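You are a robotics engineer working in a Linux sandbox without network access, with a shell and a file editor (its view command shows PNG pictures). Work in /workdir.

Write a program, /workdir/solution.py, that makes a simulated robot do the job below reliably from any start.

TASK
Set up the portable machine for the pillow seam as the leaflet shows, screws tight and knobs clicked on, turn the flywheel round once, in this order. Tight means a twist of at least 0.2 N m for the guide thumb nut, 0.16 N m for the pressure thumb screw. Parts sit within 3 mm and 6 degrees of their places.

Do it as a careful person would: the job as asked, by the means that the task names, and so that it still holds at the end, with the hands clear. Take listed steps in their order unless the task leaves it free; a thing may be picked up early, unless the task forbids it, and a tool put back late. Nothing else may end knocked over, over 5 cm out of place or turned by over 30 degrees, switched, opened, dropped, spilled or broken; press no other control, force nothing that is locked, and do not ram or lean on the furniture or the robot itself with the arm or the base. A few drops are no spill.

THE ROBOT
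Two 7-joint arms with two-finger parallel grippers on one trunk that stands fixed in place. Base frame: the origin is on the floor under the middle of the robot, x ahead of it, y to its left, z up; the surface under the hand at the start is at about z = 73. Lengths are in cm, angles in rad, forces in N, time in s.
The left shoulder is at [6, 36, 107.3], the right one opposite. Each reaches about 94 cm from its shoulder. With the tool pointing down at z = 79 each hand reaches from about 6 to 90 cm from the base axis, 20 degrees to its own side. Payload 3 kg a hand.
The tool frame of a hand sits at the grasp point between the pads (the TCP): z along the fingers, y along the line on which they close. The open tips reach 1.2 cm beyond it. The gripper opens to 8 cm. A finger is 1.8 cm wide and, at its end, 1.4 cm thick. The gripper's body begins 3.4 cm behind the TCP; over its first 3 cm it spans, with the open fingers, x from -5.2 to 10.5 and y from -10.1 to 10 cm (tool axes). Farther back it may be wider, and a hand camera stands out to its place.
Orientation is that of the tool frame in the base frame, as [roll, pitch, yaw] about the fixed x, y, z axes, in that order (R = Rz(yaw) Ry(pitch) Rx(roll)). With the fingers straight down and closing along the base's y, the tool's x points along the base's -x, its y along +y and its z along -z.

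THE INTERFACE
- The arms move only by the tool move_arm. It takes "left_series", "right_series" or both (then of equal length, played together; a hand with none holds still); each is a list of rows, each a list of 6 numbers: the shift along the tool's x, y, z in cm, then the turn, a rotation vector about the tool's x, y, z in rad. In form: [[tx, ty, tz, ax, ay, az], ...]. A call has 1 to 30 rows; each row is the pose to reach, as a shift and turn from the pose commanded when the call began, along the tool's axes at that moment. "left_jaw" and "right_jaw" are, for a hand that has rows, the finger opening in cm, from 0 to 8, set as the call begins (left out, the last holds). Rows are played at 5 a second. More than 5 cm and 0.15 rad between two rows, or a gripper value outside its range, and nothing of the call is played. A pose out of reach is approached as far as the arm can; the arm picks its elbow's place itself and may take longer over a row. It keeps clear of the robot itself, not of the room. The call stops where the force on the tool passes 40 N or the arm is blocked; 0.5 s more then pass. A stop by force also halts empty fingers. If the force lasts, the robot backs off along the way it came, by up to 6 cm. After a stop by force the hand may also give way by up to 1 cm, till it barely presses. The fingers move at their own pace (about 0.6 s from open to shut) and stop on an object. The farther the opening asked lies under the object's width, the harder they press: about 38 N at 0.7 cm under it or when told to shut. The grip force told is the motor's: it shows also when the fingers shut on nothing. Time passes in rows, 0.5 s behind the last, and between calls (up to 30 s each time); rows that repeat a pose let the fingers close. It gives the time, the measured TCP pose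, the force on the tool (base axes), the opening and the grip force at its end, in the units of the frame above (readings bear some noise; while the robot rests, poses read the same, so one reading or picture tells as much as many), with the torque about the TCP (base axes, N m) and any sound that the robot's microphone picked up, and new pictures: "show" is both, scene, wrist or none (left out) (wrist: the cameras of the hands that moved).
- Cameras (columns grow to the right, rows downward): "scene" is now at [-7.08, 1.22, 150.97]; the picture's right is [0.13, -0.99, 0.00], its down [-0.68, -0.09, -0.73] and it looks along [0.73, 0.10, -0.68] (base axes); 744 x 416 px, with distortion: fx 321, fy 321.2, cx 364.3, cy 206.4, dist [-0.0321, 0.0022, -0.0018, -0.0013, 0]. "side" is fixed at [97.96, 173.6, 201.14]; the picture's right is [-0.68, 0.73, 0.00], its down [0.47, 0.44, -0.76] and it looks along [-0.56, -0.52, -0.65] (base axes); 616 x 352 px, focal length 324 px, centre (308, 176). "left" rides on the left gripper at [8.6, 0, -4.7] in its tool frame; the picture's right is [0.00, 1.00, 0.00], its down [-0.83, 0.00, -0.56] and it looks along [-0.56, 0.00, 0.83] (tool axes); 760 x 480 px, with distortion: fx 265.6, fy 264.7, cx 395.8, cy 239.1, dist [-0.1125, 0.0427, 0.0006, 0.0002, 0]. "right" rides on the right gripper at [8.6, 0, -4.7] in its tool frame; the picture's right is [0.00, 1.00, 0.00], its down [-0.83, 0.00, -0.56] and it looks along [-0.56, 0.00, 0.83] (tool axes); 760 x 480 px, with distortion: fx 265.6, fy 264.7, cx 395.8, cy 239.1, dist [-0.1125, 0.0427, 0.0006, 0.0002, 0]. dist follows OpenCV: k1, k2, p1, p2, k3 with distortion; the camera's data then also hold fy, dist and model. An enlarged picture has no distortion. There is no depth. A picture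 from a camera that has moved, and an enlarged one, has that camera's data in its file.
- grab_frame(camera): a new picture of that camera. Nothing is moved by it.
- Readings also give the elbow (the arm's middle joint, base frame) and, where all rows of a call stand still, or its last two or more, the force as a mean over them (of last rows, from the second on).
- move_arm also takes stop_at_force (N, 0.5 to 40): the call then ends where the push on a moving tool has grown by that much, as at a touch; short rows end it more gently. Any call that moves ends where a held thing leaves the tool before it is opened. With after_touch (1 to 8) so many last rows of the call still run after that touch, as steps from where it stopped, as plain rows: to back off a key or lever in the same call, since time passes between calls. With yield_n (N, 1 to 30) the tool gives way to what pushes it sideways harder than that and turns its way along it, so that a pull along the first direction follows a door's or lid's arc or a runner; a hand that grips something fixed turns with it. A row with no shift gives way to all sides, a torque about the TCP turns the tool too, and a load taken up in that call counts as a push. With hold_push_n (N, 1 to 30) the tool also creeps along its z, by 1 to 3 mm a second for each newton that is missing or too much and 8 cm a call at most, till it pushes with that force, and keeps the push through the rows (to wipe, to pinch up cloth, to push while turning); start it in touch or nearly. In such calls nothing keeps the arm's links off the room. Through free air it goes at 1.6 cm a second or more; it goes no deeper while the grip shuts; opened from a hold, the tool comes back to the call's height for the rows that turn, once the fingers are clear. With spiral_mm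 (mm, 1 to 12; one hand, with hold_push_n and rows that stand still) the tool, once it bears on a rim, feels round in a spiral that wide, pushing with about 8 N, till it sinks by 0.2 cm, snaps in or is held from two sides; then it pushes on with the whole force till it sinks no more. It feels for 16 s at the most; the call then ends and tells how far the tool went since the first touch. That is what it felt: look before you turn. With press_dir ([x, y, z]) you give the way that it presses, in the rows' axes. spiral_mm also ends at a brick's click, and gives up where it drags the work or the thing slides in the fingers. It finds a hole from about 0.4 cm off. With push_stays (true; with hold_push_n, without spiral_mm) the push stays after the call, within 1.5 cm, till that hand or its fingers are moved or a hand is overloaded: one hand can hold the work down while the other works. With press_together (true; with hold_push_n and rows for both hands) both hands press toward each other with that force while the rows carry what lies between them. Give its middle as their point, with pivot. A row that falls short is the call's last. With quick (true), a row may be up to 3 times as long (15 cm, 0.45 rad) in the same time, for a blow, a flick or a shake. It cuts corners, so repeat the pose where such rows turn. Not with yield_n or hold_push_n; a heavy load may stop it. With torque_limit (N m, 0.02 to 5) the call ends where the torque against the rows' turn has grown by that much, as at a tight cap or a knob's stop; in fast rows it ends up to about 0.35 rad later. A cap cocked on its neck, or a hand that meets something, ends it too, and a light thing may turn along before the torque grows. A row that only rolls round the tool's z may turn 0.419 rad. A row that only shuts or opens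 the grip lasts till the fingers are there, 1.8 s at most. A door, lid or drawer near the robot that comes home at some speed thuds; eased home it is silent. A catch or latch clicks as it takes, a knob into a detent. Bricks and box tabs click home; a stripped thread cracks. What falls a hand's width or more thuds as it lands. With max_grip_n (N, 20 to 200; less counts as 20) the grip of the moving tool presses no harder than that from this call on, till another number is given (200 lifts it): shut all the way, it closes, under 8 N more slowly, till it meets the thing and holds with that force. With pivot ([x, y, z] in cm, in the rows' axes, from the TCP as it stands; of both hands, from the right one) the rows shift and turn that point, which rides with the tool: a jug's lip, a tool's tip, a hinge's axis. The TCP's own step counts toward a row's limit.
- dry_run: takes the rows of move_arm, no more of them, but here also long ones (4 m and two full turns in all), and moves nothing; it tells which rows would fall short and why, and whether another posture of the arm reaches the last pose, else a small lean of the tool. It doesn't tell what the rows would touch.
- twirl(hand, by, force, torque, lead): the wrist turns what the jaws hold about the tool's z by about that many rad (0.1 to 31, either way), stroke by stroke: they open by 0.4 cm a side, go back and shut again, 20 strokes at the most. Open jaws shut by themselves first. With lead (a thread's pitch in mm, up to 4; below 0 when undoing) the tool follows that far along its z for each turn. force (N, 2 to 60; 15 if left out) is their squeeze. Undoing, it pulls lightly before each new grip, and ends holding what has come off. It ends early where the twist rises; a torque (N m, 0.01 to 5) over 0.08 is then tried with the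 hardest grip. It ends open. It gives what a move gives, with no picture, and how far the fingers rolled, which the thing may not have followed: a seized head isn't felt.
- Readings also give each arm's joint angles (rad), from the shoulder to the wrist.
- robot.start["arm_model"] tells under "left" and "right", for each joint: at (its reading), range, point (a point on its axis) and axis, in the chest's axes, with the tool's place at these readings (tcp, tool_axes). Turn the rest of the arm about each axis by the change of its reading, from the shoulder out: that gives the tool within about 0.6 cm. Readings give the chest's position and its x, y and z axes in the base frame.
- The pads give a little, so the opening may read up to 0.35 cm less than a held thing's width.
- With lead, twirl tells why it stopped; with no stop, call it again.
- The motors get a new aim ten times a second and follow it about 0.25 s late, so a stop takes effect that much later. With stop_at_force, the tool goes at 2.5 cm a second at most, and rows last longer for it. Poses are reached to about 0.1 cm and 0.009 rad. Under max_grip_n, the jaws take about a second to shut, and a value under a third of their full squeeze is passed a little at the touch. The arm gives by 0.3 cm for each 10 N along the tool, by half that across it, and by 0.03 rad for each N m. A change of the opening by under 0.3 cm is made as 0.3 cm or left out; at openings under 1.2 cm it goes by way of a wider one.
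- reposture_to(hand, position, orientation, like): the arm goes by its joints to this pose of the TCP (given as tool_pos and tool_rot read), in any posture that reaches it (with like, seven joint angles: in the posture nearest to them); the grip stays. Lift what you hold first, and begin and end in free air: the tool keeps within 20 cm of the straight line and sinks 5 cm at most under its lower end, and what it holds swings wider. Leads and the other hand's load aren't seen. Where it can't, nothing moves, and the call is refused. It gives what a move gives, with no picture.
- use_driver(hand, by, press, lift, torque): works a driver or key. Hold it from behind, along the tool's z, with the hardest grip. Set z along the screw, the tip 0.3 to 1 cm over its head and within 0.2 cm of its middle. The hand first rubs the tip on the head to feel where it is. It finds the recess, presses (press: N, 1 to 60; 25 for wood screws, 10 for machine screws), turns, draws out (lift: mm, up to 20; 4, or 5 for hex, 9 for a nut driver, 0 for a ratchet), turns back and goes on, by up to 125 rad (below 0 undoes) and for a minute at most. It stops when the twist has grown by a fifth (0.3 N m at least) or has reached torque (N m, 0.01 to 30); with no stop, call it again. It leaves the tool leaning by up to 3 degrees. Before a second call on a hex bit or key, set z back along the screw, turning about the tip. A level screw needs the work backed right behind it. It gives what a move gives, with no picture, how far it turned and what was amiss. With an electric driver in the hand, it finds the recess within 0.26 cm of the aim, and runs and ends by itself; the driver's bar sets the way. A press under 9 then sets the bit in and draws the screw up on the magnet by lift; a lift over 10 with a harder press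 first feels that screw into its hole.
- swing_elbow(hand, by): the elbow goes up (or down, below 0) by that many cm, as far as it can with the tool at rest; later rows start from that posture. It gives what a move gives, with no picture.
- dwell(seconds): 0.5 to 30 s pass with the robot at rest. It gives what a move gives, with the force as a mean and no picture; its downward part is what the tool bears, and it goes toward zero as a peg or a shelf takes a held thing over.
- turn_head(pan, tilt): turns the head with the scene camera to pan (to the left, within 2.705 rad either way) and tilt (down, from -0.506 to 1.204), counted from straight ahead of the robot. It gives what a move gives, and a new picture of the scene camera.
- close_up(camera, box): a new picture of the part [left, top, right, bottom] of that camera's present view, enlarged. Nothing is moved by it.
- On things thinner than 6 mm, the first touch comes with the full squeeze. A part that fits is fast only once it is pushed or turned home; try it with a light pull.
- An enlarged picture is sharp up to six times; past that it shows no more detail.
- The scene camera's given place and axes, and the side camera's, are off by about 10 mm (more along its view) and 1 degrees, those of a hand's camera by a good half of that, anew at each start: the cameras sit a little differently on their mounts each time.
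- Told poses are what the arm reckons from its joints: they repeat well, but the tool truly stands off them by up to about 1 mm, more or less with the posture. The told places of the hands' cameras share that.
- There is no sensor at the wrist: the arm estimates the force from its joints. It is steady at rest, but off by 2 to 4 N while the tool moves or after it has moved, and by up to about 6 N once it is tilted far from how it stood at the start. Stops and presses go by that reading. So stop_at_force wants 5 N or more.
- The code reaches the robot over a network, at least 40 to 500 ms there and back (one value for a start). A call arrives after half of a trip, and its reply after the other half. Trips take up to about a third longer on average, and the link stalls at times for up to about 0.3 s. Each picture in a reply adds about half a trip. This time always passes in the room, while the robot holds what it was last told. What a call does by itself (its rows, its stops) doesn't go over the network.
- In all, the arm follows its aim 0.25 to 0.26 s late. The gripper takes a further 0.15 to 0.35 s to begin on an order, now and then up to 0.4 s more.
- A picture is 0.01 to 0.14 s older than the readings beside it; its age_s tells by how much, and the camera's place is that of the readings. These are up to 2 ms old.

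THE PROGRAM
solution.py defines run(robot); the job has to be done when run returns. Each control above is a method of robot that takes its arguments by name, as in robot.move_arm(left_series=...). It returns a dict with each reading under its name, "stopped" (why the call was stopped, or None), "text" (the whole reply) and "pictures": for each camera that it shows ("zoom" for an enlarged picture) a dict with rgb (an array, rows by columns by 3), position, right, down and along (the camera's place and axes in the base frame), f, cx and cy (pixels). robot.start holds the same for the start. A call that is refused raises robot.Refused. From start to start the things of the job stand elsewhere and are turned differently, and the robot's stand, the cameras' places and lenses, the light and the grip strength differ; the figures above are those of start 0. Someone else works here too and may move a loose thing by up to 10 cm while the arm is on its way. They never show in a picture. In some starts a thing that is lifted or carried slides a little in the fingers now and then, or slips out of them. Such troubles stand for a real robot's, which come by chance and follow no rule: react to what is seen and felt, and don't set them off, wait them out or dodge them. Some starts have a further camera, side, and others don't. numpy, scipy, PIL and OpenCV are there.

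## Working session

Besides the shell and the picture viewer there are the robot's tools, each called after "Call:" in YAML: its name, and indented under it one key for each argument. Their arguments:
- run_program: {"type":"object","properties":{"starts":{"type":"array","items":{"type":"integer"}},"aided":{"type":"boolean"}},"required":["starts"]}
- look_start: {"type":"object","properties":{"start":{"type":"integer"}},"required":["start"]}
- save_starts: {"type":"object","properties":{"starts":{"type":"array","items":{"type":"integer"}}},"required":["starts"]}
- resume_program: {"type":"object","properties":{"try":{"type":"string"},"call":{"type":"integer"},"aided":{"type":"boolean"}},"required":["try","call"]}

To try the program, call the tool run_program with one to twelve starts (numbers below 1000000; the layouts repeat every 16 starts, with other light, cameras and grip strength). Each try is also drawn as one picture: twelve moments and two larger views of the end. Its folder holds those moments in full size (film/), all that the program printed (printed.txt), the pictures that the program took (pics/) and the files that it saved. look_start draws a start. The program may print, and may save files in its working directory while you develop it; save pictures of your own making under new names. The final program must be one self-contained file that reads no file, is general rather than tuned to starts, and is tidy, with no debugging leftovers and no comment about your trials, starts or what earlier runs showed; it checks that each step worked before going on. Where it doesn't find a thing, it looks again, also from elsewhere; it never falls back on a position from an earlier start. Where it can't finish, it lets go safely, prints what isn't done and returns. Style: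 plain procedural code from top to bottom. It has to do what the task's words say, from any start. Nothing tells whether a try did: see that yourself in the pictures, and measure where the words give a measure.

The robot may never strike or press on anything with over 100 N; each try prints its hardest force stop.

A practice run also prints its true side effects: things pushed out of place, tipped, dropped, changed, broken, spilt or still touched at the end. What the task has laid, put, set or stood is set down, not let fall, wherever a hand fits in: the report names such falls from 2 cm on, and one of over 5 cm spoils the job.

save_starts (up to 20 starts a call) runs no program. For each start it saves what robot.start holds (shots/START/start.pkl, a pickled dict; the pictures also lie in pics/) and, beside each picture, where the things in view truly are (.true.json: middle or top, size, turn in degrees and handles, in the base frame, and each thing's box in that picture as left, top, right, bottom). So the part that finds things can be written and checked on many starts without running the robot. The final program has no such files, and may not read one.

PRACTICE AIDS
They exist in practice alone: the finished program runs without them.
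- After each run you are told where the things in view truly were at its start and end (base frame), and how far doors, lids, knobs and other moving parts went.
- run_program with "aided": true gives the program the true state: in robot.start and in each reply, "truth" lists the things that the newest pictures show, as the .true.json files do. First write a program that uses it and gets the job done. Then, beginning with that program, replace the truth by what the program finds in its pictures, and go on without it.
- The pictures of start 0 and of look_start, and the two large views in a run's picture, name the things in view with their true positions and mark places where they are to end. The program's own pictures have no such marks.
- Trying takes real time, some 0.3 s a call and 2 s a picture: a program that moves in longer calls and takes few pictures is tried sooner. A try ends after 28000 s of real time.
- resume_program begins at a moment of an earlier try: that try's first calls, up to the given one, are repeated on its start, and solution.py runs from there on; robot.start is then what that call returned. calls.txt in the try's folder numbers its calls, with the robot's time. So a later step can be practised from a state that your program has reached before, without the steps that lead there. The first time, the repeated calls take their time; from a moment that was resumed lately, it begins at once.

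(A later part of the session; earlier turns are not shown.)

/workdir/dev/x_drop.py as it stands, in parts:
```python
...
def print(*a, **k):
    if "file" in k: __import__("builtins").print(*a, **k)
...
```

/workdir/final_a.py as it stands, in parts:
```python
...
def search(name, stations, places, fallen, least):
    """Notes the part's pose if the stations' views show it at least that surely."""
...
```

Call:
run_program:
  starts: [174,175,176,177,178,179,180,181,182,183,184,185]
  aided: false

```text
start 174: the program ran to its end; ended at 2401 s after 1158 calls; force stops 0; side effects: none; picture: runs/046_start174/film.png
truly, at the start (base frame, cm): portable machine middle [59.6, 15.6, 84.2], turned -7.0 degrees; bobbin case middle [46.9, 41.2, 74.4], turned -83.0 degrees; wound bobbin middle [55.9, 48.1, 74.3], turned -178.0 degrees; throat plate middle [56.2, 42.8, 74.7], turned -83.0 degrees; bobbin cover middle [45.1, 46.4, 74.5], turned 85.0 degrees; half-inch edge guide middle [78.0, 36.4, 73.6], turned -149.0 degrees; bed extension middle [62.9, 54.1, 75.6], turned -83.0 degrees; spool felt middle [61.8, -13.5, 74.7], turned -90.0 degrees; top spool middle [45.1, -20.0, 75.9], turned 157.0 degrees; spare bobbin middle [49.6, -19.7, 74.3], turned -62.0 degrees; guide thumb nut middle [51.3, 52.3, 74.4], turned -83.0 degrees; pressure thumb screw middle [69.2, -21.5, 74.5], turned -90.0 degrees; tension knob middle [58.3, -5.2, 73.8], turned 90.0 degrees; width knob middle [75.4, -9.8, 73.8], turned 161.0 degrees; spool holder pin middle [64.2, -18.0, 74.5], turned -2.0 degrees; spool cap middle [43.5, -2.0, 73.6], turned -164.0 degrees
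truly, at the end (base frame, cm): portable machine middle [66.3, 17.8, 84.2], turned -89.0 degrees; throat plate middle [64.5, 27.1, 78.4], turned -89.0 degrees; bobbin cover middle [62.9, 27.0, 79.0], turned 91.0 degrees; half-inch edge guide middle [63.5, 22.8, 78.8], turned -87.0 degrees; bed extension middle [65.9, 33.5, 76.3], turned -89.0 degrees; spool felt middle [68.4, 9.6, 94.8], turned 103.0 degrees; top spool middle [68.4, 9.6, 97.2], turned 159.0 degrees; spare bobbin middle [68.6, 3.2, 94.4], turned 13.0 degrees; guide thumb nut middle [61.3, 21.0, 79.9], turned -48.0 degrees; pressure thumb screw middle [68.0, 27.8, 94.4], turned -11.0 degrees; tension knob middle [68.1, 22.0, 94.3], turned 45.0 degrees; width knob middle [68.3, 16.0, 94.3], turned -120.0 degrees; spool holder pin middle [68.4, 9.6, 96.9], turned -145.0 degrees; spool cap middle [68.4, 9.6, 100.1], turned -148.0 degrees; flywheel middle [68.7, -1.3, 89.8], turned to 371.5 degrees (shut 0.0, open 360.0); thread parts tray middle [58.0, -17.5, 74.0], turned -90.0 degrees
truly, parts that move: flywheel turns from 0 (shut) to 360 (open) degrees: 371.5 at the start, 371.5 to 371.5 on the way, 371.5 at the end
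bobbin: the bobbin is not where it was
The machine is set up and its flywheel turned round once.

start 175: the program ran to its end; ended at 2779 s after 1429 calls; force stops 0; side effects: none; picture: runs/046_start175/film.png
truly, at the start (base frame, cm): portable machine middle [63.2, 7.5, 84.2], turned 0.0 degrees; bobbin case middle [51.8, 38.0, 74.4], turned -90.0 degrees; wound bobbin middle [60.5, 30.9, 73.6], turned -72.0 degrees; throat plate middle [61.3, 38.5, 74.7], turned -90.0 degrees; bobbin cover middle [51.8, 49.7, 74.5], turned -90.0 degrees; half-inch edge guide middle [72.6, 39.0, 74.3], turned -90.0 degrees; bed extension middle [69.2, 49.0, 75.6], turned -90.0 degrees; spool felt middle [66.8, -18.5, 74.7], turned -90.0 degrees; top spool middle [60.9, -26.0, 75.9], turned -168.0 degrees; spare bobbin middle [49.3, -27.0, 74.3], turned 169.0 degrees; guide thumb nut middle [57.5, 48.5, 74.4], turned -90.0 degrees; pressure thumb screw middle [72.0, -23.4, 74.5], turned 42.0 degrees; tension knob middle [58.6, -8.1, 73.8], turned 74.0 degrees; width knob middle [80.4, -16.2, 73.8], turned -101.0 degrees; spool holder pin middle [74.0, -26.5, 74.5], turned 74.0 degrees; spool cap middle [51.7, -20.1, 74.3], turned 81.0 degrees
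truly, at the end (base frame, cm): portable machine middle [70.8, 14.0, 84.2], turned -88.0 degrees; throat plate middle [68.8, 23.4, 78.4], turned -88.0 degrees; bobbin cover middle [67.2, 23.4, 79.0], turned -88.0 degrees; half-inch edge guide middle [67.9, 19.0, 78.8], turned -86.0 degrees; bed extension middle [69.2, 49.0, 75.6], turned -90.0 degrees; spool felt middle [66.8, -18.5, 74.7], turned -90.0 degrees; top spool middle [60.9, -26.0, 75.9], turned -168.0 degrees; spare bobbin middle [49.3, -27.0, 74.3], turned 169.0 degrees; guide thumb nut middle [65.8, 17.1, 79.9], turned -73.0 degrees; pressure thumb screw middle [72.0, -23.4, 74.5], turned 42.0 degrees; tension knob middle [58.6, -8.1, 73.8], turned 74.0 degrees; width knob middle [80.4, -16.2, 73.8], turned -101.0 degrees; spool holder pin middle [74.0, -26.5, 74.5], turned 74.0 degrees; spool cap middle [51.7, -20.1, 74.3], turned 81.0 degrees; flywheel middle [73.4, -5.1, 89.8], turned to 0.0 degrees (shut 0.0, open 360.0); thread parts tray middle [63.0, -22.5, 74.0], turned -90.0 degrees
truly, parts that move: flywheel turns from 0 (shut) to 360 (open) degrees: 0 at the start, 0 to 0 on the way, 0 at the end
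nut: the nut is not where it was
nut: stopped in row 5 (left hand): the held thing left the tool
nut: the nut does not come tight
nut: no hand gets at the nut
nut: the nut is nowhere to be seen
nut: the nut is not where it was
nut: the nut is nowhere to be seen
nut: no hand gets at the nut
nut: the nut is not where it was
nut: no hand gets at the nut
Not done: nut, extension, width knob, tension knob, screw, spare bobbin, pin, felt, spool, cap, flywheel.

start 176: the program ran to its end; ended at 2400 s after 1003 calls; force stops 0; side effects: none; picture: runs/046_start176/film.png
truly, at the start (base frame, cm): portable machine middle [62.8, 28.0, 84.2], turned 1.0 degrees; bobbin case middle [51.8, 43.0, 74.4], turned -90.0 degrees; wound bobbin middle [56.5, 50.5, 74.3], turned 9.0 degrees; throat plate middle [61.3, 43.5, 74.7], turned -90.0 degrees; bobbin cover middle [51.8, 54.7, 74.5], turned -90.0 degrees; half-inch edge guide middle [72.6, 44.0, 74.3], turned -90.0 degrees; bed extension middle [69.2, 54.0, 75.6], turned -90.0 degrees; spool felt middle [66.8, -13.5, 74.7], turned -90.0 degrees; top spool middle [53.0, -24.1, 75.9], turned 144.0 degrees; spare bobbin middle [55.4, -19.2, 74.3], turned -5.0 degrees; guide thumb nut middle [46.4, 42.5, 74.0], turned 92.0 degrees; pressure thumb screw middle [83.4, -21.5, 73.8], turned 113.0 degrees; tension knob middle [65.7, -2.1, 73.8], turned 170.0 degrees; width knob middle [75.5, -16.6, 74.5], turned -127.0 degrees; spool holder pin middle [63.4, -22.5, 74.5], turned -148.0 degrees; spool cap middle [52.3, -14.9, 74.3], turned 59.0 degrees
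truly, at the end (base frame, cm): portable machine middle [74.0, 19.2, 84.2], turned -88.0 degrees; bobbin case middle [70.4, 28.4, 77.5], turned -45.0 degrees; throat plate middle [72.1, 28.5, 78.4], turned -88.0 degrees; bobbin cover middle [70.4, 28.4, 79.0], turned -89.0 degrees; half-inch edge guide middle [71.1, 24.1, 78.8], turned -88.0 degrees; bed extension middle [73.4, 34.9, 76.3], turned -88.0 degrees; spool felt middle [76.2, 10.9, 94.8], turned 82.0 degrees; top spool middle [76.3, 11.0, 97.2], turned -168.0 degrees; spare bobbin middle [76.5, 4.5, 94.4], turned -139.0 degrees; guide thumb nut middle [69.0, 22.3, 79.9], turned -113.0 degrees; pressure thumb screw middle [75.6, 29.2, 94.4], turned 156.0 degrees; tension knob middle [75.8, 23.4, 94.3], turned 124.0 degrees; width knob middle [76.0, 17.4, 94.3], turned -61.0 degrees; spool holder pin middle [76.2, 11.0, 96.9], turned -144.0 degrees; spool cap middle [76.2, 11.0, 100.1], turned 121.0 degrees; flywheel middle [76.6, 0.1, 89.8], turned to 372.0 degrees (shut 0.0, open 360.0)
truly, parts that move: flywheel turns from 0 (shut) to 360 (open) degrees: 372 at the start, 372 to 372 on the way, 372 at the end
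The machine is set up and its flywheel turned round once.

start 177: the program ran to its end; ended at 1322 s after 825 calls; force stops 0; side effects: none; picture: runs/046_start177/film.png
truly, at the start (base frame, cm): portable machine middle [70.9, -2.7, 84.2], turned 179.0 degrees; bobbin case middle [56.8, 23.0, 74.4], turned -90.0 degrees; wound bobbin middle [74.7, 27.8, 74.3], turned 35.0 degrees; throat plate middle [66.3, 23.5, 74.7], turned -90.0 degrees; bobbin cover middle [56.8, 34.7, 74.5], turned -90.0 degrees; half-inch edge guide middle [87.8, 19.9, 73.6], turned -162.0 degrees; bed extension middle [74.2, 34.0, 75.6], turned -90.0 degrees; spool felt middle [71.8, -33.5, 74.7], turned -90.0 degrees; top spool middle [74.4, -39.8, 75.9], turned 3.0 degrees; spare bobbin middle [75.4, -47.4, 73.6], turned 73.0 degrees; guide thumb nut middle [63.6, 33.2, 74.4], turned 37.0 degrees; pressure thumb screw middle [87.5, -36.3, 73.8], turned -93.0 degrees; tension knob middle [69.4, -23.5, 73.8], turned -76.0 degrees; width knob middle [85.6, -24.8, 73.8], turned -168.0 degrees; spool holder pin middle [68.5, -43.7, 74.7], turned -135.0 degrees; spool cap middle [57.3, -36.0, 74.3], turned -82.0 degrees
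truly, at the end (base frame, cm): portable machine middle [61.4, -0.1, 84.2], turned -99.0 degrees; bobbin case middle [59.6, 9.6, 77.5], turned -145.0 degrees; wound bobbin middle [59.5, 9.6, 77.6], turned -50.0 degrees; throat plate middle [61.6, 10.0, 78.7], turned -93.0 degrees; bobbin cover middle [56.8, 34.9, 74.5], turned -90.0 degrees; half-inch edge guide middle [64.1, 50.9, 73.6], turned -136.0 degrees; bed extension middle [74.3, 34.1, 75.6], turned -90.0 degrees; spool felt middle [71.8, -33.5, 74.7], turned -90.0 degrees; top spool middle [74.4, -39.8, 75.9], turned 3.0 degrees; spare bobbin middle [75.4, -47.4, 73.6], turned 73.0 degrees; guide thumb nut middle [63.7, 33.4, 74.4], turned 37.0 degrees; pressure thumb screw middle [87.5, -36.3, 73.8], turned -93.0 degrees; tension knob middle [69.4, -23.5, 73.8], turned -76.0 degrees; width knob middle [85.6, -24.8, 73.8], turned -168.0 degrees; spool holder pin middle [68.5, -43.7, 74.7], turned -135.0 degrees; spool cap middle [57.3, -36.0, 74.3], turned -82.0 degrees
bobbin: stopped in row 7 (left hand): the held thing left the tool
plate: stopped in row 2 (right hand): the force on the tool changed by as much as was asked
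plate: there is no room to set the plate down
plate: there is no room to set the plate down
plate: the plate is nowhere to be seen
plate: the plate is nowhere to be seen
plate: the plate is nowhere to be seen
plate: the plate is nowhere to be seen
plate: the plate is nowhere to be seen
plate: the plate is nowhere to be seen
plate: the plate is nowhere to be seen
Not done: plate, cover, guide, nut, extension, width knob, tension knob, screw, spare bobbin, pin, felt, spool, cap, flywheel.

start 178: the program ran to its end; ended at 2345 s after 1076 calls; force stops 0; side effects: none; picture: runs/046_start178/film.png
truly, at the start (base frame, cm): portable machine middle [67.0, -1.2, 84.2], turned 96.0 degrees; bobbin case middle [46.8, 28.0, 74.4], turned -90.0 degrees; wound bobbin middle [44.4, 32.2, 74.3], turned -10.0 degrees; throat plate middle [56.3, 28.5, 74.7], turned -90.0 degrees; bobbin cover middle [46.8, 39.7, 74.5], turned -90.0 degrees; half-inch edge guide middle [67.6, 29.0, 74.3], turned -90.0 degrees; bed extension middle [64.2, 39.0, 75.6], turned -90.0 degrees; spool felt middle [61.8, -28.5, 74.7], turned -90.0 degrees; top spool middle [51.7, -36.2, 75.9], turned -171.0 degrees; spare bobbin middle [45.9, -39.5, 74.3], turned 141.0 degrees; guide thumb nut middle [59.8, 34.1, 74.4], turned 82.0 degrees; pressure thumb screw middle [71.1, -30.2, 74.5], turned 145.0 degrees; tension knob middle [50.4, -31.6, 74.5], turned 86.0 degrees; width knob middle [75.7, -36.6, 73.8], turned 102.0 degrees; spool holder pin middle [56.3, -37.6, 74.5], turned 176.0 degrees; spool cap middle [42.7, -18.0, 73.6], turned -31.0 degrees
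truly, at the end (base frame, cm): portable machine middle [66.3, 0.3, 84.2], turned -80.0 degrees; bobbin case middle [61.4, 9.1, 77.5], turned -140.0 degrees; wound bobbin middle [61.4, 9.2, 77.6], turned 0.0 degrees; throat plate middle [63.1, 9.3, 78.4], turned -80.0 degrees; bobbin cover middle [61.4, 8.9, 79.0], turned -81.0 degrees; half-inch edge guide middle [62.8, 4.7, 78.8], turned -83.0 degrees; bed extension middle [63.5, 15.8, 76.3], turned -80.0 degrees; spool felt middle [69.5, -7.5, 94.8], turned 51.0 degrees; top spool middle [69.5, -7.5, 97.2], turned -147.0 degrees; spare bobbin middle [70.7, -13.8, 94.4], turned -71.0 degrees; guide thumb nut middle [60.9, 2.7, 79.9], turned -17.0 degrees; pressure thumb screw middle [66.4, 10.4, 94.4], turned 146.0 degrees; tension knob middle [67.4, 4.7, 94.3], turned -158.0 degrees; width knob middle [68.5, -1.2, 94.3], turned 157.0 degrees; spool holder pin middle [69.6, -7.5, 96.9], turned 176.0 degrees; spool cap middle [69.6, -7.5, 100.1], turned -36.0 degrees
width knob: the width knob is not where it was
spare bobbin: the fingers missed the spare bobbin
felt: the felt does not go home
The machine is set up and its flywheel turned round once.

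start 179: the program ran to its end; ended at 1903 s after 933 calls; force stops 0; side effects: none; picture: runs/046_start179/film.png
truly, at the start (base frame, cm): portable machine middle [64.1, 16.4, 84.2], turned 116.0 degrees; bobbin case middle [46.3, 40.8, 74.4], turned 94.0 degrees; wound bobbin middle [44.4, 50.0, 74.3], turned 50.0 degrees; throat plate middle [56.3, 43.5, 74.7], turned -90.0 degrees; bobbin cover middle [46.8, 54.7, 74.5], turned -90.0 degrees; half-inch edge guide middle [67.6, 44.0, 74.3], turned -90.0 degrees; bed extension middle [63.7, 52.7, 75.6], turned 94.0 degrees; spool felt middle [61.8, -13.5, 74.7], turned -90.0 degrees; top spool middle [57.4, -20.8, 75.9], turned -124.0 degrees; spare bobbin middle [62.2, -17.9, 74.3], turned 179.0 degrees; guide thumb nut middle [52.5, 53.5, 74.4], turned -90.0 degrees; pressure thumb screw middle [76.8, -14.7, 73.8], turned -150.0 degrees; tension knob middle [48.6, -15.8, 74.5], turned -132.0 degrees; width knob middle [67.2, -18.8, 74.5], turned 78.0 degrees; spool holder pin middle [61.8, -21.5, 77.1], turned -90.0 degrees; spool cap middle [54.5, -14.9, 74.3], turned -102.0 degrees
truly, at the end (base frame, cm): portable machine middle [68.0, 17.0, 84.2], turned -79.0 degrees; bobbin case middle [63.1, 25.6, 77.5], turned 45.0 degrees; throat plate middle [64.7, 25.9, 78.4], turned -79.0 degrees; bobbin cover middle [63.1, 25.5, 79.0], turned -79.0 degrees; half-inch edge guide middle [64.4, 21.5, 78.8], turned -76.0 degrees; bed extension middle [65.1, 32.4, 76.3], turned 101.0 degrees; spool felt middle [71.4, 9.2, 94.8], turned -65.0 degrees; top spool middle [71.4, 9.2, 97.2], turned -99.0 degrees; spare bobbin middle [72.7, 2.9, 94.4], turned -110.0 degrees; guide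 thumb nut middle [62.6, 19.3, 79.9], turned -41.0 degrees; pressure thumb screw middle [68.1, 27.0, 94.4], turned -121.0 degrees; tension knob middle [69.1, 21.3, 94.3], turned -95.0 degrees; width knob middle [70.3, 15.5, 94.3], turned -32.0 degrees; spool holder pin middle [71.5, 9.2, 96.9], turned -67.0 degrees; spool cap middle [71.5, 9.2, 100.1], turned -91.0 degrees; flywheel middle [73.5, -1.5, 89.8], turned to 371.7 degrees (shut 0.0, open 360.0)
truly, parts that move: flywheel turns from 0 (shut) to 360 (open) degrees: 371.7 at the start, 371.7 to 371.7 on the way, 371.7 at the end
tension knob: the tension knob is not where it was
The machine is set up and its flywheel turned round once.

start 180: the program ran to its end; ended at 2316 s after 945 calls; force stops 0; side effects: none; picture: runs/046_start180/film.png
truly, at the start (base frame, cm): portable machine middle [65.3, 13.9, 84.2], turned 44.0 degrees; bobbin case middle [51.8, 38.0, 74.4], turned -90.0 degrees; wound bobbin middle [52.8, 43.2, 74.3], turned 88.0 degrees; throat plate middle [61.3, 38.5, 74.7], turned -90.0 degrees; bobbin cover middle [51.8, 49.7, 74.5], turned -90.0 degrees; half-inch edge guide middle [72.6, 39.0, 74.3], turned -90.0 degrees; bed extension middle [69.2, 49.0, 75.6], turned -90.0 degrees; spool felt middle [66.8, -18.5, 74.7], turned -90.0 degrees; top spool middle [59.6, -24.2, 75.9], turned 138.0 degrees; spare bobbin middle [49.1, -27.1, 74.3], turned -165.0 degrees; guide thumb nut middle [57.2, 46.9, 74.4], turned 113.0 degrees; pressure thumb screw middle [80.9, -8.7, 73.8], turned -27.0 degrees; tension knob middle [53.2, -21.8, 74.5], turned -146.0 degrees; width knob middle [81.4, -26.4, 73.8], turned -113.0 degrees; spool holder pin middle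 [66.6, -22.9, 74.5], turned 117.0 degrees; spool cap middle [59.1, -16.4, 74.3], turned 105.0 degrees
truly, at the end (base frame, cm): portable machine middle [66.0, 13.4, 84.2], turned -107.0 degrees; throat plate middle [67.3, 22.8, 78.4], turned -107.0 degrees; bobbin cover middle [65.7, 23.2, 79.0], turned -107.0 degrees; half-inch edge guide middle [64.9, 19.1, 78.8], turned -105.0 degrees; bed extension middle [70.6, 28.4, 76.3], turned -107.0 degrees; spool felt middle [65.5, 5.0, 94.8], turned -109.0 degrees; top spool middle [65.4, 4.9, 97.2], turned 151.0 degrees; spare bobbin middle [63.5, -1.2, 94.4], turned -77.0 degrees; guide thumb nut middle [62.3, 18.0, 79.9], turned 14.0 degrees; pressure thumb screw middle [70.8, 22.3, 94.4], turned -99.0 degrees; tension knob middle [69.1, 16.7, 94.3], turned -120.0 degrees; width knob middle [67.3, 11.0, 94.3], turned -69.0 degrees; spool holder pin middle [65.4, 4.9, 97.0], turned 162.0 degrees; spool cap middle [65.4, 4.9, 100.2], turned 43.0 degrees; flywheel middle [62.2, -5.5, 89.8], turned to 372.2 degrees (shut 0.0, open 360.0); thread parts tray middle [63.0, -22.5, 74.0], turned -90.0 degrees
truly, parts that move: flywheel turns from 0 (shut) to 360 (open) degrees: 372.2 at the start, 372.2 to 372.2 on the way, 372.2 at the end
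The machine is set up and its flywheel turned round once.

start 181: the program ran to its end; ended at 2214 s after 1059 calls; force stops 0; side effects: none; picture: runs/046_start181/film.png
truly, at the start (base frame, cm): portable machine middle [73.2, 8.2, 84.2], turned -88.0 degrees; bobbin case middle [55.4, 35.7, 74.4], turned -136.0 degrees; wound bobbin middle [65.1, 38.6, 74.3], turned 174.0 degrees; throat plate middle [66.3, 33.5, 74.7], turned -90.0 degrees; bobbin cover middle [54.8, 44.8, 74.5], turned -173.0 degrees; half-inch edge guide middle [78.2, 34.5, 74.3], turned -150.0 degrees; bed extension middle [74.2, 44.0, 75.6], turned -90.0 degrees; spool felt middle [71.8, -23.5, 74.7], turned -90.0 degrees; top spool middle [61.1, -32.9, 75.9], turned 126.0 degrees; spare bobbin middle [55.0, -34.2, 74.3], turned -104.0 degrees; guide thumb nut middle [62.5, 43.5, 74.4], turned -90.0 degrees; pressure thumb screw middle [85.0, -19.8, 73.8], turned 141.0 degrees; tension knob middle [70.4, -14.4, 73.8], turned 140.0 degrees; width knob middle [85.1, -33.1, 73.8], turned -107.0 degrees; spool holder pin middle [75.6, -30.4, 74.5], turned -65.0 degrees; spool cap middle [57.6, -11.9, 73.6], turned 128.0 degrees
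truly, at the end (base frame, cm): portable machine middle [76.4, 9.2, 84.2], turned -89.0 degrees; bobbin case middle [73.0, 18.5, 77.5], turned -120.0 degrees; throat plate middle [74.7, 18.5, 78.4], turned -89.0 degrees; bobbin cover middle [72.9, 18.4, 79.0], turned -89.0 degrees; half-inch edge guide middle [73.6, 14.1, 78.8], turned -90.0 degrees; bed extension middle [76.2, 24.8, 76.3], turned -89.0 degrees; spool felt middle [78.4, 0.9, 94.8], turned 107.0 degrees; top spool middle [78.3, 0.9, 97.2], turned 157.0 degrees; spare bobbin middle [78.5, -5.5, 94.4], turned -149.0 degrees; guide thumb nut middle [71.4, 12.4, 79.9], turned -60.0 degrees; pressure thumb screw middle [78.1, 19.1, 94.4], turned 147.0 degrees; tension knob middle [78.2, 13.3, 94.3], turned 155.0 degrees; width knob middle [78.3, 7.3, 94.3], turned -91.0 degrees; spool holder pin middle [78.4, 0.9, 96.9], turned -134.0 degrees; spool cap middle [78.4, 0.9, 100.1], turned 130.0 degrees; flywheel middle [78.5, -10.0, 89.8], turned to 371.3 degrees (shut 0.0, open 360.0)
truly, parts that move: flywheel turns from 0 (shut) to 360 (open) degrees: 371.3 at the start, 371.3 to 371.3 on the way, 371.3 at the end
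width knob: the width knob has not clicked
The machine is set up and its flywheel turned round once.

start 182: the program ran to its end; ended at 1956 s after 948 calls; force stops 0; side effects: none; picture: runs/046_start182/film.png
truly, at the start (base frame, cm): portable machine middle [69.2, 0.6, 84.2], turned 53.0 degrees; bobbin case middle [56.8, 28.0, 74.4], turned -90.0 degrees; wound bobbin middle [56.8, 34.0, 74.3], turned -90.0 degrees; throat plate middle [66.3, 28.5, 74.7], turned -90.0 degrees; bobbin cover middle [56.8, 39.7, 74.5], turned -90.0 degrees; half-inch edge guide middle [77.9, 28.2, 74.3], turned 132.0 degrees; bed extension middle [74.2, 39.0, 75.6], turned -90.0 degrees; spool felt middle [71.8, -28.5, 74.7], turned -90.0 degrees; top spool middle [65.4, -34.9, 75.9], turned 163.0 degrees; spare bobbin middle [52.4, -42.2, 73.6], turned 116.0 degrees; guide thumb nut middle [62.5, 36.9, 74.4], turned 22.0 degrees; pressure thumb screw middle [76.8, -33.5, 74.5], turned -18.0 degrees; tension knob middle [56.8, -28.5, 74.5], turned -90.0 degrees; width knob middle [86.1, -26.5, 73.8], turned -16.0 degrees; spool holder pin middle [57.6, -40.0, 74.6], turned -109.0 degrees; spool cap middle [66.3, -28.3, 74.3], turned -21.0 degrees
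truly, at the end (base frame, cm): portable machine middle [72.4, 3.0, 84.2], turned -80.0 degrees; throat plate middle [69.1, 11.9, 78.4], turned -80.0 degrees; bobbin cover middle [67.5, 11.5, 79.0], turned -80.0 degrees; half-inch edge guide middle [68.8, 7.4, 78.8], turned -80.0 degrees; bed extension middle [69.5, 18.4, 76.3], turned -80.0 degrees; spool felt middle [75.7, -4.9, 94.8], turned -125.0 degrees; top spool middle [75.7, -4.9, 97.2], turned -171.0 degrees; spare bobbin middle [76.9, -11.2, 94.4], turned 37.0 degrees; guide thumb nut middle [67.0, 5.3, 79.9], turned 57.0 degrees; pressure thumb screw middle [72.5, 13.0, 94.4], turned 70.0 degrees; tension knob middle [73.5, 7.3, 94.3], turned -35.0 degrees; width knob middle [74.6, 1.4, 94.3], turned -29.0 degrees; spool holder pin middle [75.8, -4.9, 96.9], turned -139.0 degrees; spool cap middle [75.8, -4.9, 100.1], turned -54.0 degrees; flywheel middle [77.7, -15.6, 89.8], turned to 371.4 degrees (shut 0.0, open 360.0)
truly, parts that move: flywheel turns from 0 (shut) to 360 (open) degrees: 371.4 at the start, 371.4 to 371.4 on the way, 371.4 at the end
width knob: the width knob is not where it was
The machine is set up and its flywheel turned round once.

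start 183: the program ran to its end; ended at 2271 s after 1056 calls; force stops 0; side effects: none; picture: runs/046_start183/film.png
truly, at the start (base frame, cm): portable machine middle [59.5, 9.0, 84.2], turned -167.0 degrees; bobbin case middle [46.8, 38.0, 74.4], turned -90.0 degrees; wound bobbin middle [46.8, 44.0, 74.3], turned -90.0 degrees; throat plate middle [56.3, 38.5, 74.7], turned -90.0 degrees; bobbin cover middle [46.8, 49.7, 74.5], turned -90.0 degrees; half-inch edge guide middle [67.6, 39.0, 74.3], turned -90.0 degrees; bed extension middle [64.2, 49.0, 75.6], turned -90.0 degrees; spool felt middle [61.8, -18.5, 74.7], turned -90.0 degrees; top spool middle [59.2, -26.6, 75.9], turned 89.0 degrees; spare bobbin middle [58.5, -33.0, 73.6], turned -94.0 degrees; guide thumb nut middle [53.2, 45.3, 74.4], turned -54.0 degrees; pressure thumb screw middle [76.2, -26.8, 73.8], turned -140.0 degrees; tension knob middle [58.0, -8.0, 73.8], turned 0.0 degrees; width knob middle [71.1, -20.5, 74.5], turned 149.0 degrees; spool holder pin middle [63.8, -26.3, 74.5], turned 144.0 degrees; spool cap middle [47.8, -19.7, 74.3], turned -61.0 degrees
truly, at the end (base frame, cm): portable machine middle [72.1, 11.3, 84.2], turned -89.0 degrees; bobbin case middle [68.7, 20.6, 77.5], turned -134.0 degrees; throat plate middle [70.4, 20.6, 78.4], turned -89.0 degrees; bobbin cover middle [68.8, 20.5, 79.0], turned -89.0 degrees; half-inch edge guide middle [69.4, 16.2, 78.8], turned -89.0 degrees; bed extension middle [71.8, 26.9, 76.3], turned -89.0 degrees; spool felt middle [74.2, 3.0, 94.8], turned 75.0 degrees; top spool middle [74.1, 2.9, 97.2], turned 104.0 degrees; spare bobbin middle [74.2, -3.4, 94.4], turned 133.0 degrees; guide thumb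 nut middle [67.2, 14.5, 79.9], turned -71.0 degrees; pressure thumb screw middle [73.9, 21.2, 94.4], turned -89.0 degrees; tension knob middle [73.9, 15.4, 94.3], turned -30.0 degrees; width knob middle [74.0, 9.4, 94.3], turned 179.0 degrees; spool holder pin middle [74.1, 3.0, 96.9], turned -105.0 degrees; spool cap middle [74.1, 3.0, 100.1], turned 46.0 degrees; flywheel middle [74.3, -7.9, 89.8], turned to 370.9 degrees (shut 0.0, open 360.0)
truly, parts that move: flywheel turns from 0 (shut) to 360 (open) degrees: 370.9 at the start, 370.9 to 370.9 on the way, 370.9 at the end
extension: stopped in row 5 (left hand): the held thing left the tool
cap: stopped in row 18 (right hand): the held thing left the tool
The machine is set up and its flywheel turned round once.

start 184: the program ran to its end; ended at 2071 s after 1009 calls; force stops 0; side effects: none; picture: runs/046_start184/film.png
truly, at the start (base frame, cm): portable machine middle [69.7, 0.1, 84.2], turned -126.0 degrees; bobbin case middle [56.8, 28.0, 74.4], turned -90.0 degrees; wound bobbin middle [56.8, 34.0, 74.3], turned -90.0 degrees; throat plate middle [66.3, 28.5, 74.7], turned -90.0 degrees; bobbin cover middle [56.8, 39.7, 74.5], turned -90.0 degrees; half-inch edge guide middle [77.6, 29.0, 74.3], turned -90.0 degrees; bed extension middle [74.2, 39.0, 75.6], turned -90.0 degrees; spool felt middle [71.8, -28.5, 74.7], turned -90.0 degrees; top spool middle [58.9, -34.8, 75.9], turned 42.0 degrees; spare bobbin middle [58.7, -42.7, 73.6], turned -107.0 degrees; guide thumb nut middle [62.5, 38.5, 74.4], turned -90.0 degrees; pressure thumb screw middle [79.2, -36.5, 74.5], turned -90.0 degrees; tension knob middle [70.1, -22.3, 73.8], turned 99.0 degrees; width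 knob middle [86.0, -29.1, 73.8], turned 111.0 degrees; spool holder pin middle [75.3, -33.8, 74.5], turned 49.0 degrees; spool cap middle [63.8, -29.7, 74.3], turned -160.0 degrees
truly, at the end (base frame, cm): portable machine middle [70.5, 3.9, 84.2], turned -90.0 degrees; throat plate middle [68.9, 13.3, 78.4], turned -90.0 degrees; bobbin cover middle [67.2, 13.3, 79.0], turned -91.0 degrees; half-inch edge guide middle [67.8, 8.9, 78.8], turned -90.0 degrees; bed extension middle [70.6, 19.7, 76.3], turned -90.0 degrees; spool felt middle [72.4, -4.4, 94.8], turned -106.0 degrees; top spool middle [72.3, -4.4, 97.2], turned 69.0 degrees; spare bobbin middle [72.3, -10.8, 94.4], turned 117.0 degrees; guide thumb nut middle [65.6, 7.3, 79.9], turned -63.0 degrees; pressure thumb screw middle [72.4, 13.8, 94.4], turned -26.0 degrees; tension knob middle [72.4, 8.0, 94.3], turned 42.0 degrees; width knob middle [72.4, 2.0, 94.3], turned 126.0 degrees; spool holder pin middle [72.4, -4.4, 96.9], turned 135.0 degrees; spool cap middle [72.4, -4.4, 100.1], turned -134.0 degrees; flywheel middle [72.3, -15.3, 89.8], turned to 372.2 degrees (shut 0.0, open 360.0)
truly, parts that move: flywheel turns from 0 (shut) to 360 (open) degrees: 372.2 at the start, 372.2 to 372.2 on the way, 372.2 at the end
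The machine is set up and its flywheel turned round once.

start 185: the program ran to its end; ended at 1897 s after 938 calls; force stops 0; side effects: none; picture: runs/046_start185/film.png
truly, at the start (base frame, cm): portable machine middle [77.0, 11.1, 84.2], turned 171.0 degrees; bobbin case middle [60.9, 32.8, 74.4], turned -89.0 degrees; wound bobbin middle [62.0, 39.1, 74.3], turned 85.0 degrees; throat plate middle [70.4, 33.6, 74.7], turned -89.0 degrees; bobbin cover middle [60.6, 44.5, 74.5], turned -89.0 degrees; half-inch edge guide middle [81.7, 34.3, 74.3], turned -89.0 degrees; bed extension middle [78.0, 44.3, 75.6], turned -89.0 degrees; spool felt middle [76.8, -23.5, 74.7], turned -90.0 degrees; top spool middle [69.2, -31.5, 75.9], turned -90.0 degrees; spare bobbin middle [61.8, -31.5, 74.3], turned -90.0 degrees; guide thumb nut middle [66.3, 43.5, 74.4], turned -89.0 degrees; pressure thumb screw middle [83.6, -26.4, 74.5], turned -165.0 degrees; tension knob middle [58.7, -13.1, 73.8], turned -95.0 degrees; width knob middle [90.7, -18.8, 73.8], turned -50.0 degrees; spool holder pin middle [74.9, -28.9, 74.5], turned 9.0 degrees; spool cap middle [75.5, -15.1, 73.6], turned -92.0 degrees
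truly, at the end (base frame, cm): portable machine middle [76.3, 9.4, 84.2], turned -89.0 degrees; bobbin case middle [72.9, 18.8, 77.5], turned -72.0 degrees; wound bobbin middle [72.9, 18.9, 77.6], turned 150.0 degrees; throat plate middle [74.6, 18.8, 78.4], turned -89.0 degrees; bobbin cover middle [72.9, 18.7, 79.0], turned -89.0 degrees; half-inch edge guide middle [73.6, 14.4, 78.8], turned -90.0 degrees; bed extension middle [76.1, 25.1, 76.3], turned -89.0 degrees; spool felt middle [78.4, 1.2, 94.8], turned 161.0 degrees; top spool middle [78.4, 1.2, 97.2], turned -58.0 degrees; spare bobbin middle [78.4, -5.2, 94.4], turned -133.0 degrees; guide thumb nut middle [71.4, 12.6, 79.9], turned -62.0 degrees; pressure thumb screw middle [78.1, 19.3, 94.4], turned -149.0 degrees; tension knob middle [78.1, 13.5, 94.3], turned -3.0 degrees; width knob middle [78.2, 7.6, 94.3], turned -109.0 degrees; spool holder pin middle [78.3, 1.2, 97.0], turned 140.0 degrees; spool cap middle [78.3, 1.2, 100.2], turned -136.0 degrees
bobbin: the bobbin is not where it was
The machine is set up and its flywheel turned round once.
```

```bash
cd /workdir && cat dev/calls.sh dev/pics.py; ls runs/046_start175; cat runs/046_start175/printed.txt | head -20; grep -n -i -E "stopped|thud|refus" runs/046_start175/calls.txt | sed -E 's/\[\[.*\]\]//' | cut -c1-200 | head -40
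```

```text
#!/bin/bash
# usage: calls.sh run from to [regex]
awk -v a=$2 -v b=$3 '{n=substr($1,2)+0} n>=a && n<=b' /workdir/runs/$1/log.txt | grep -E "${4:-.}" | sed -E 's/stopped in row [0-9]+ \((left|right) hand\): //; s/; the commanded pose is now the measured one//; s/  +/ /g; s/\[ /[/g; s/ \]/]/g' | cut -c1-${W:-150}
# usage: pics.py run cols scale rot call...
import sys
exec(open('/workdir/dev/lib.py').read())
M=pic_of('/workdir/runs/'+sys.argv[1]); s=float(sys.argv[3]); ims=[]
for c in map(int,sys.argv[5:]):
    im=cv2.imread(M[c])[:,:,::-1]
    if sys.argv[4]=='1': im=im[::-1,::-1]
    im=cv2.resize(np.ascontiguousarray(im),None,fx=s,fy=s,interpolation=cv2.INTER_AREA); cv2.putText(im,str(c),(2,12),0,.45,(255,255,0)); ims.append(im)
montage(ims,int(sys.argv[2]))
calls.txt
film
film.png
pics
printed.txt
solution.py
nut: the nut is not where it was
nut: stopped in row 5 (left hand): the held thing left the tool
nut: the nut does not come tight
nut: no hand gets at the nut
nut: the nut is nowhere to be seen
nut: the nut is not where it was
nut: the nut is nowhere to be seen
nut: no hand gets at the nut
nut: the nut is not where it was
nut: no hand gets at the nut
Not done: nut, extension, width knob, tension knob, screw, spare bobbin, pin, felt, spool, cap, flywheel.
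```

```bash
cd /workdir && sed -n '1,3p' runs/046_start175/calls.txt | cut -c1-250; grep -n torque_limit runs/046_start175/calls.txt | cut -c1-250 | sed -n '1,3p;40,42p;88,95p'; grep -c torque_limit runs/046_start*/calls.txt | tr '\n' ' ' | sed 's/runs.046_start//g; s/.calls.txt//g'
```

```text
1 2.5 s reposture_to
2 4.2 s reposture_to
3 5.4 s dwell
174:0 175:0 176:0 177:0 178:0 179:0 180:0 181:0 182:0 183:0 184:0 185:0 
```

```bash
cd /workdir && for r in runs/044_start1{64,67,72,73} runs/041_start1{44,45,48,51,52,53}; do echo -n "${r:5} "; grep stroke $r/log.txt | awk '{printf "%s%s ", $4, ($NF=="False"?"T":"")}' | awk '{printf "n=%d first %s %s %s last:", NF,$1,$2,$3; for(i=NF-11;i<=NF;i++) printf " %s",$i; print ""}'; done
```

```text
044_start164 n=47 first -0.01 -0.13 0.03 last: 0.01 0.05T 0.01 -0.08 -0.11T -0.09T -0.21T 0.02 0.14T rolled: rolled: rolled:
044_start167 n=54 first 0.07 0.02 -0.01 last: -0.04 0.24 0.05 0.20 0.00 0.28 0.19 0.15 0.11 0.43 0.40 0.27
044_start172 n=55 first -0.03 -0.02 0.05 last: 0.17 0.39 0.02 -0.12 0.31 0.14 0.15 0.12 0.15 0.14 0.10T -0.25T
044_start173 n=45 first 0.09 -0.01 0.28 last: 0.01 -0.04 0.31 -0.14T 0.07 0.06T -0.02T 0.29 -0.16T rolled: rolled: rolled:
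041_start144 n=57 first -0.05 -0.07 -0.18 last: 0.01T 0.23 -0.04T 0.15 0.25 0.12 0.12 0.20 0.29 rolled: rolled: rolled:
041_start145 n=46 first -0.03 -0.04 -0.02 last: 0.00 0.31 0.22 0.18 0.24 0.01T -0.20T -0.14T -0.21T so so so
041_start148 n=45 first 0.00 -0.02 0.02 last: 0.00 0.03 0.02 0.11T 0.00 -0.03T -0.27T 0.31 0.32 rolled: rolled: rolled:
041_start151 n=45 first -0.10 0.03 0.03 last: -0.01 -0.03 0.33 0.08 0.20 -0.05T 0.03T -0.19T 0.30 rolled: rolled: rolled:
041_start152 n=47 first 0.17 -0.04 -0.01 last: 0.04 0.19 -0.21T 0.32 0.24 0.16 0.19 0.30 0.26 rolled: rolled: rolled:
041_start153 n=47 first 0.01 0.14 0.10 last: 0.05 0.14 0.11 0.18 0.31 0.35 0.31 0.17 0.32 so so so
```

```bash
cd /workdir && cat > dev/nut.py <<'EOF'
import re,glob,sys,numpy as np
for r in sorted(sum([glob.glob('runs/%s*'%a) for a in sys.argv[1:]],[])):
    try: L=[l for l in open(r+'/log.txt') if '] stroke' in l]
    except: continue
    R=[re.search(r'stroke (\S+) \[(.*?)\] \[(.*?)\] yaw (\S+).*(True|False)',l) for l in L]
    if not R or not all(R): continue
    tw=np.array([float(m[1]) for m in R]); yaw=np.array([float(m[4]) for m in R]); T=[m[5]=='False' for m in R]
    d=np.r_[60,-((np.diff(yaw)+180)%360-180)]
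    k=max(i for i in range(len(d)) if d[i]>14)
    print(r[-3:],'n',len(R),'free sd %.2f'%tw[:k].std(),'turns %.1f'%(d.sum()/360),'end@%d:'%k,' '.join('%d/%s'%(d[i],'T' if T[i] else '%.2f'%tw[i]) for i in range(k,len(R))))
EOF
python3 dev/nut.py 041 044 | cut -c1-230; grep "] stroke" runs/044_start172/log.txt | sed -n '36,54p' | cut -c1-130
```

```text
144 n 54 free sd 0.08 turns 6.1 end@36: 15/0.33 0/0.22 1/0.09 0/0.24 1/0.02 0/0.03 1/0.16 0/0.16 0/0.20 1/T 0/0.23 0/T 1/0.15 0/0.25 1/0.12 0/0.12 1/0.20 0/0.29
145 n 43 free sd 0.07 turns 6.1 end@38: 17/0.24 11/T 5/T 0/T 0/T
148 n 42 free sd 0.06 turns 6.1 end@37: 27/0.00 5/T 0/T 0/0.31 0/0.32
151 n 42 free sd 0.08 turns 6.1 end@37: 25/0.20 0/T 0/T 0/T 0/0.30
152 n 44 free sd 0.04 turns 6.0 end@35: 45/0.04 2/0.19 2/T 1/0.32 0/0.24 1/0.16 0/0.19 1/0.30 0/0.26
153 n 44 free sd 0.05 turns 6.0 end@35: 48/0.05 1/0.14 0/0.11 1/0.18 0/0.31 1/0.35 0/0.31 1/0.17 0/0.32
154 n 51 free sd 0.11 turns 6.1 end@40: 16/0.10 7/T 6/0.00 -1/0.10 0/0.06 6/0.09 2/0.07 7/0.14 2/0.26 3/T -1/T
155 n 48 free sd 0.04 turns 6.0 end@35: 42/0.12 2/0.15 1/0.12 -1/0.24 1/0.26 1/0.23 0/0.29 0/0.18 1/0.23 0/0.33 1/0.24 0/0.24 1/0.26
157 n 43 free sd 0.06 turns 6.0 end@39: 15/T 6/T 3/0.38 0/T
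158 n 41 free sd 0.07 turns 6.0 end@35: 58/0.15 7/0.06 0/T 1/T 0/T 1/T
159 n 47 free sd 0.08 turns 6.1 end@43: 26/0.22 0/T 0/T 1/0.42
164 n 44 free sd 0.12 turns 6.0 end@39: 18/T 9/T 1/T 1/0.02 0/T
165 n 49 free sd 0.04 turns 6.0 end@35: 55/0.28 3/0.50 2/T -1/0.16 1/0.08 0/0.17 1/0.12 1/0.16 0/T 0/T 1/0.13 0/0.21 1/0.23 0/T
167 n 54 free sd 0.03 turns 6.0 end@35: 56/0.26 1/0.15 0/0.09 0/0.04 1/0.05 0/-0.02 1/-0.04 0/-0.04 0/0.24 1/0.05 0/0.20 1/0.00 0/0.28 0/0.19 1/0.15 0/0.11 0/0.43 1/0.40 0/0.27
168 n 46 free sd 0.03 turns 6.0 end@35: 51/0.24 0/0.16 2/T 0/0.03 0/T 1/0.24 0/T 1/-0.09 0/0.21 0/0.07 1/T
169 n 41 free sd 0.10 turns 6.0 end@35: 59/T 14/0.00 2/0.41 1/T 0/T 1/0.28
170 n 43 free sd 0.05 turns 6.0 end@35: 54/T 0/T 1/0.12 1/T 0/T 0/0.07 0/T 0/T
171 n 43 free sd 0.04 turns 6.0 end@35: 52/T 1/0.14 0/T 1/0.19 0/T 0/0.20 0/T 1/T
172 n 55 free sd 0.06 turns 6.0 end@35: 59/0.16 4/0.11 0/0.10 1/0.08 0/0.10 1/0.03 0/0.00 1/0.11 0/0.17 0/0.39 1/0.02 0/-0.12 0/0.31 1/0.14 0/0.15 0/0.12 0/0.15 1/0.14 0/T 0/T
173 n 42 free sd 0.06 turns 6.0 end@35: 49/0.31 1/T 1/0.07 0/T 0/T 1/0.29 1/T
[544 1104s] stroke 0.16 [-1.4, 1.1, -3.8] [ 0.01 -0.05 -0.6 ] yaw 54 tilt 0 [66.2, 19.2, 84.2] -88.0 True
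[548 1114s] stroke 0.11 [-0.1, 0.2, -2.4] [-0.09 -0.05 -0.6 ] yaw 50 tilt 0 [66.2, 19.2, 84.2] -88.0 True
[552 1126s] stroke 0.10 [-0.6, 1.7, -0.8] [-0.09 -0.05 -0.6 ] yaw 50 tilt 0 [66.2, 19.2, 84.2] -88.0 True
[556 1135s] stroke 0.08 [-0.5, 2.0, -0.5] [-0.09 -0.05 -0.6 ] yaw 49 tilt 0 [66.2, 19.2, 84.2] -88.0 True
[560 1145s] stroke 0.10 [0.1, 0.5, -0.9] [-0.09 -0.05 -0.6 ] yaw 49 tilt 0 [66.2, 19.2, 84.2] -88.0 True
[564 1155s] stroke 0.03 [0.9, 1.6, -0.9] [-0.09 -0.05 -0.6 ] yaw 48 tilt 0 [66.2, 19.2, 84.2] -88.0 True
[568 1165s] stroke 0.00 [0.8, 0.3, -0.5] [-0.09 -0.05 -0.6 ] yaw 48 tilt 0 [66.2, 19.2, 84.2] -88.0 True
[572 1175s] stroke 0.11 [1.0, 0.5, -0.9] [-0.09 -0.05 -0.6 ] yaw 47 tilt 0 [66.2, 19.2, 84.2] -88.0 True
[576 1184s] stroke 0.17 [0.6, 1.7, -2.0] [-0.09 -0.05 -0.6 ] yaw 47 tilt 0 [66.2, 19.2, 84.2] -88.0 True
[580 1195s] stroke 0.39 [0.0, 1.8, -0.7] [-0.09 -0.05 -0.6 ] yaw 47 tilt 0 [66.2, 19.2, 84.2] -88.0 True
[584 1205s] stroke 0.02 [0.9, 1.0, -2.8] [-0.09 -0.05 -0.6 ] yaw 46 tilt 0 [66.2, 19.2, 84.2] -88.0 True
[588 1215s] stroke -0.12 [-0.2, 1.4, -1.5] [-0.09 -0.05 -0.6 ] yaw 46 tilt 0 [66.2, 19.2, 84.2] -88.0 True
[592 1224s] stroke 0.31 [0.1, 1.2, -1.5] [-0.09 -0.05 -0.6 ] yaw 46 tilt 0 [66.2, 19.2, 84.2] -88.0 True
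[596 1234s] stroke 0.14 [0.7, 1.6, -0.1] [-0.09 -0.05 -0.6 ] yaw 45 tilt 0 [66.2, 19.2, 84.2] -88.0 True
[600 1244s] stroke 0.15 [-1.9, 0.7, -2.1] [-0.09 -0.05 -0.6 ] yaw 45 tilt 0 [66.2, 19.2, 84.2] -88.0 True
[604 1255s] stroke 0.12 [-0.3, 1.2, 0.7] [ 0.01 -0.05 -0.6 ] yaw 45 tilt 0 [66.2, 19.3, 84.2] -88.0 True
[608 1265s] stroke 0.15 [0.7, 0.5, -1.6] [ 0.01 -0.05 -0.6 ] yaw 45 tilt 0 [66.2, 19.3, 84.2] -88.0 True
[612 1275s] stroke 0.14 [-0.5, 0.3, -0.9] [-0.09 -0.05 -0.6 ] yaw 44 tilt 0 [66.2, 19.2, 84.2] -88.0 True
[616 1283s] stroke 0.10 [-1.0, 0.4, -0.2] [ 0.01 -0.05 -0.6 ] yaw 44 tilt 0 [66.2, 19.2, 84.2] -88.0 False
```

```bash
cd /workdir && awk '{printf "%s%s ", $1, substr($4,1,1)}' runs/046_start177/calls.txt | cut -d' ' -f170-330; ls runs/046_start177/pics | sed -n '200,204p'; cat "runs/046_start177/pics/$(ls runs/046_start177/pics | grep json | sed -n 100p)" | head -c 500
```

```text
170d 171g 172c 173c 174c 175c 176r 177m 178d 179g 180c 181c 182c 183c 184r 185m 186c 187m 188c 189m 190c 191m 192m 193m 194m 195m 196m 197c 198m 199m 200m 201c 202m 203c 204m 205c 206m 207m 208m 209m 210m 211m 212m 213c 214m 215c 216m 217r 218r 219m 220c 221m 222c 223m 224c 225m 226m 227m 228m 229m 230m 231c 232m 233m 234m 235c 236m 237c 238m 239c 240m 241m 242m 243m 244m 245m 246m 247m 248m 249m 250c 251m 252c 253m 254c 255m 256m 257m 258m 259m 260m 261m 262m 263m 264c 265m 266c 267m 268c 269m 270m 271m 272m 273m 274m 275m 276m 277m 278m 279c 280m 281c 282m 283c 284m 285m 286m 287m 288m 289r 290r 291m 292d 293g 294c 295c 296c 297c 298r 299m 300d 301g 302c 303c 304c 305c 306r 307m 308d 309g 310c 311c 312c 313c 314r 315m 316d 317g 318c 319c 320c 321c 322r 323d 324g 325c 326c 327c 328c 329r 330d
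267_zoom.png
271_zoom.json
271_zoom.png
273_zoom.json
273_zoom.png
{"position": [54.74, 23.42, 79.41], "right": [0.0027, 1.0, 0.0012], "down": [0.4204, -0.0023, 0.9074], "along": [0.9074, -0.002, -0.4204], "f": 666.2, "cx": 363.1, "cy": -30.0, "age_s": 0.079}
```

```bash
cd /workdir && python3 dev/pics.py 046_start177 3 0.5 1 224 231 235 237 239 250 264 266 283
```

```text
(no output)
```

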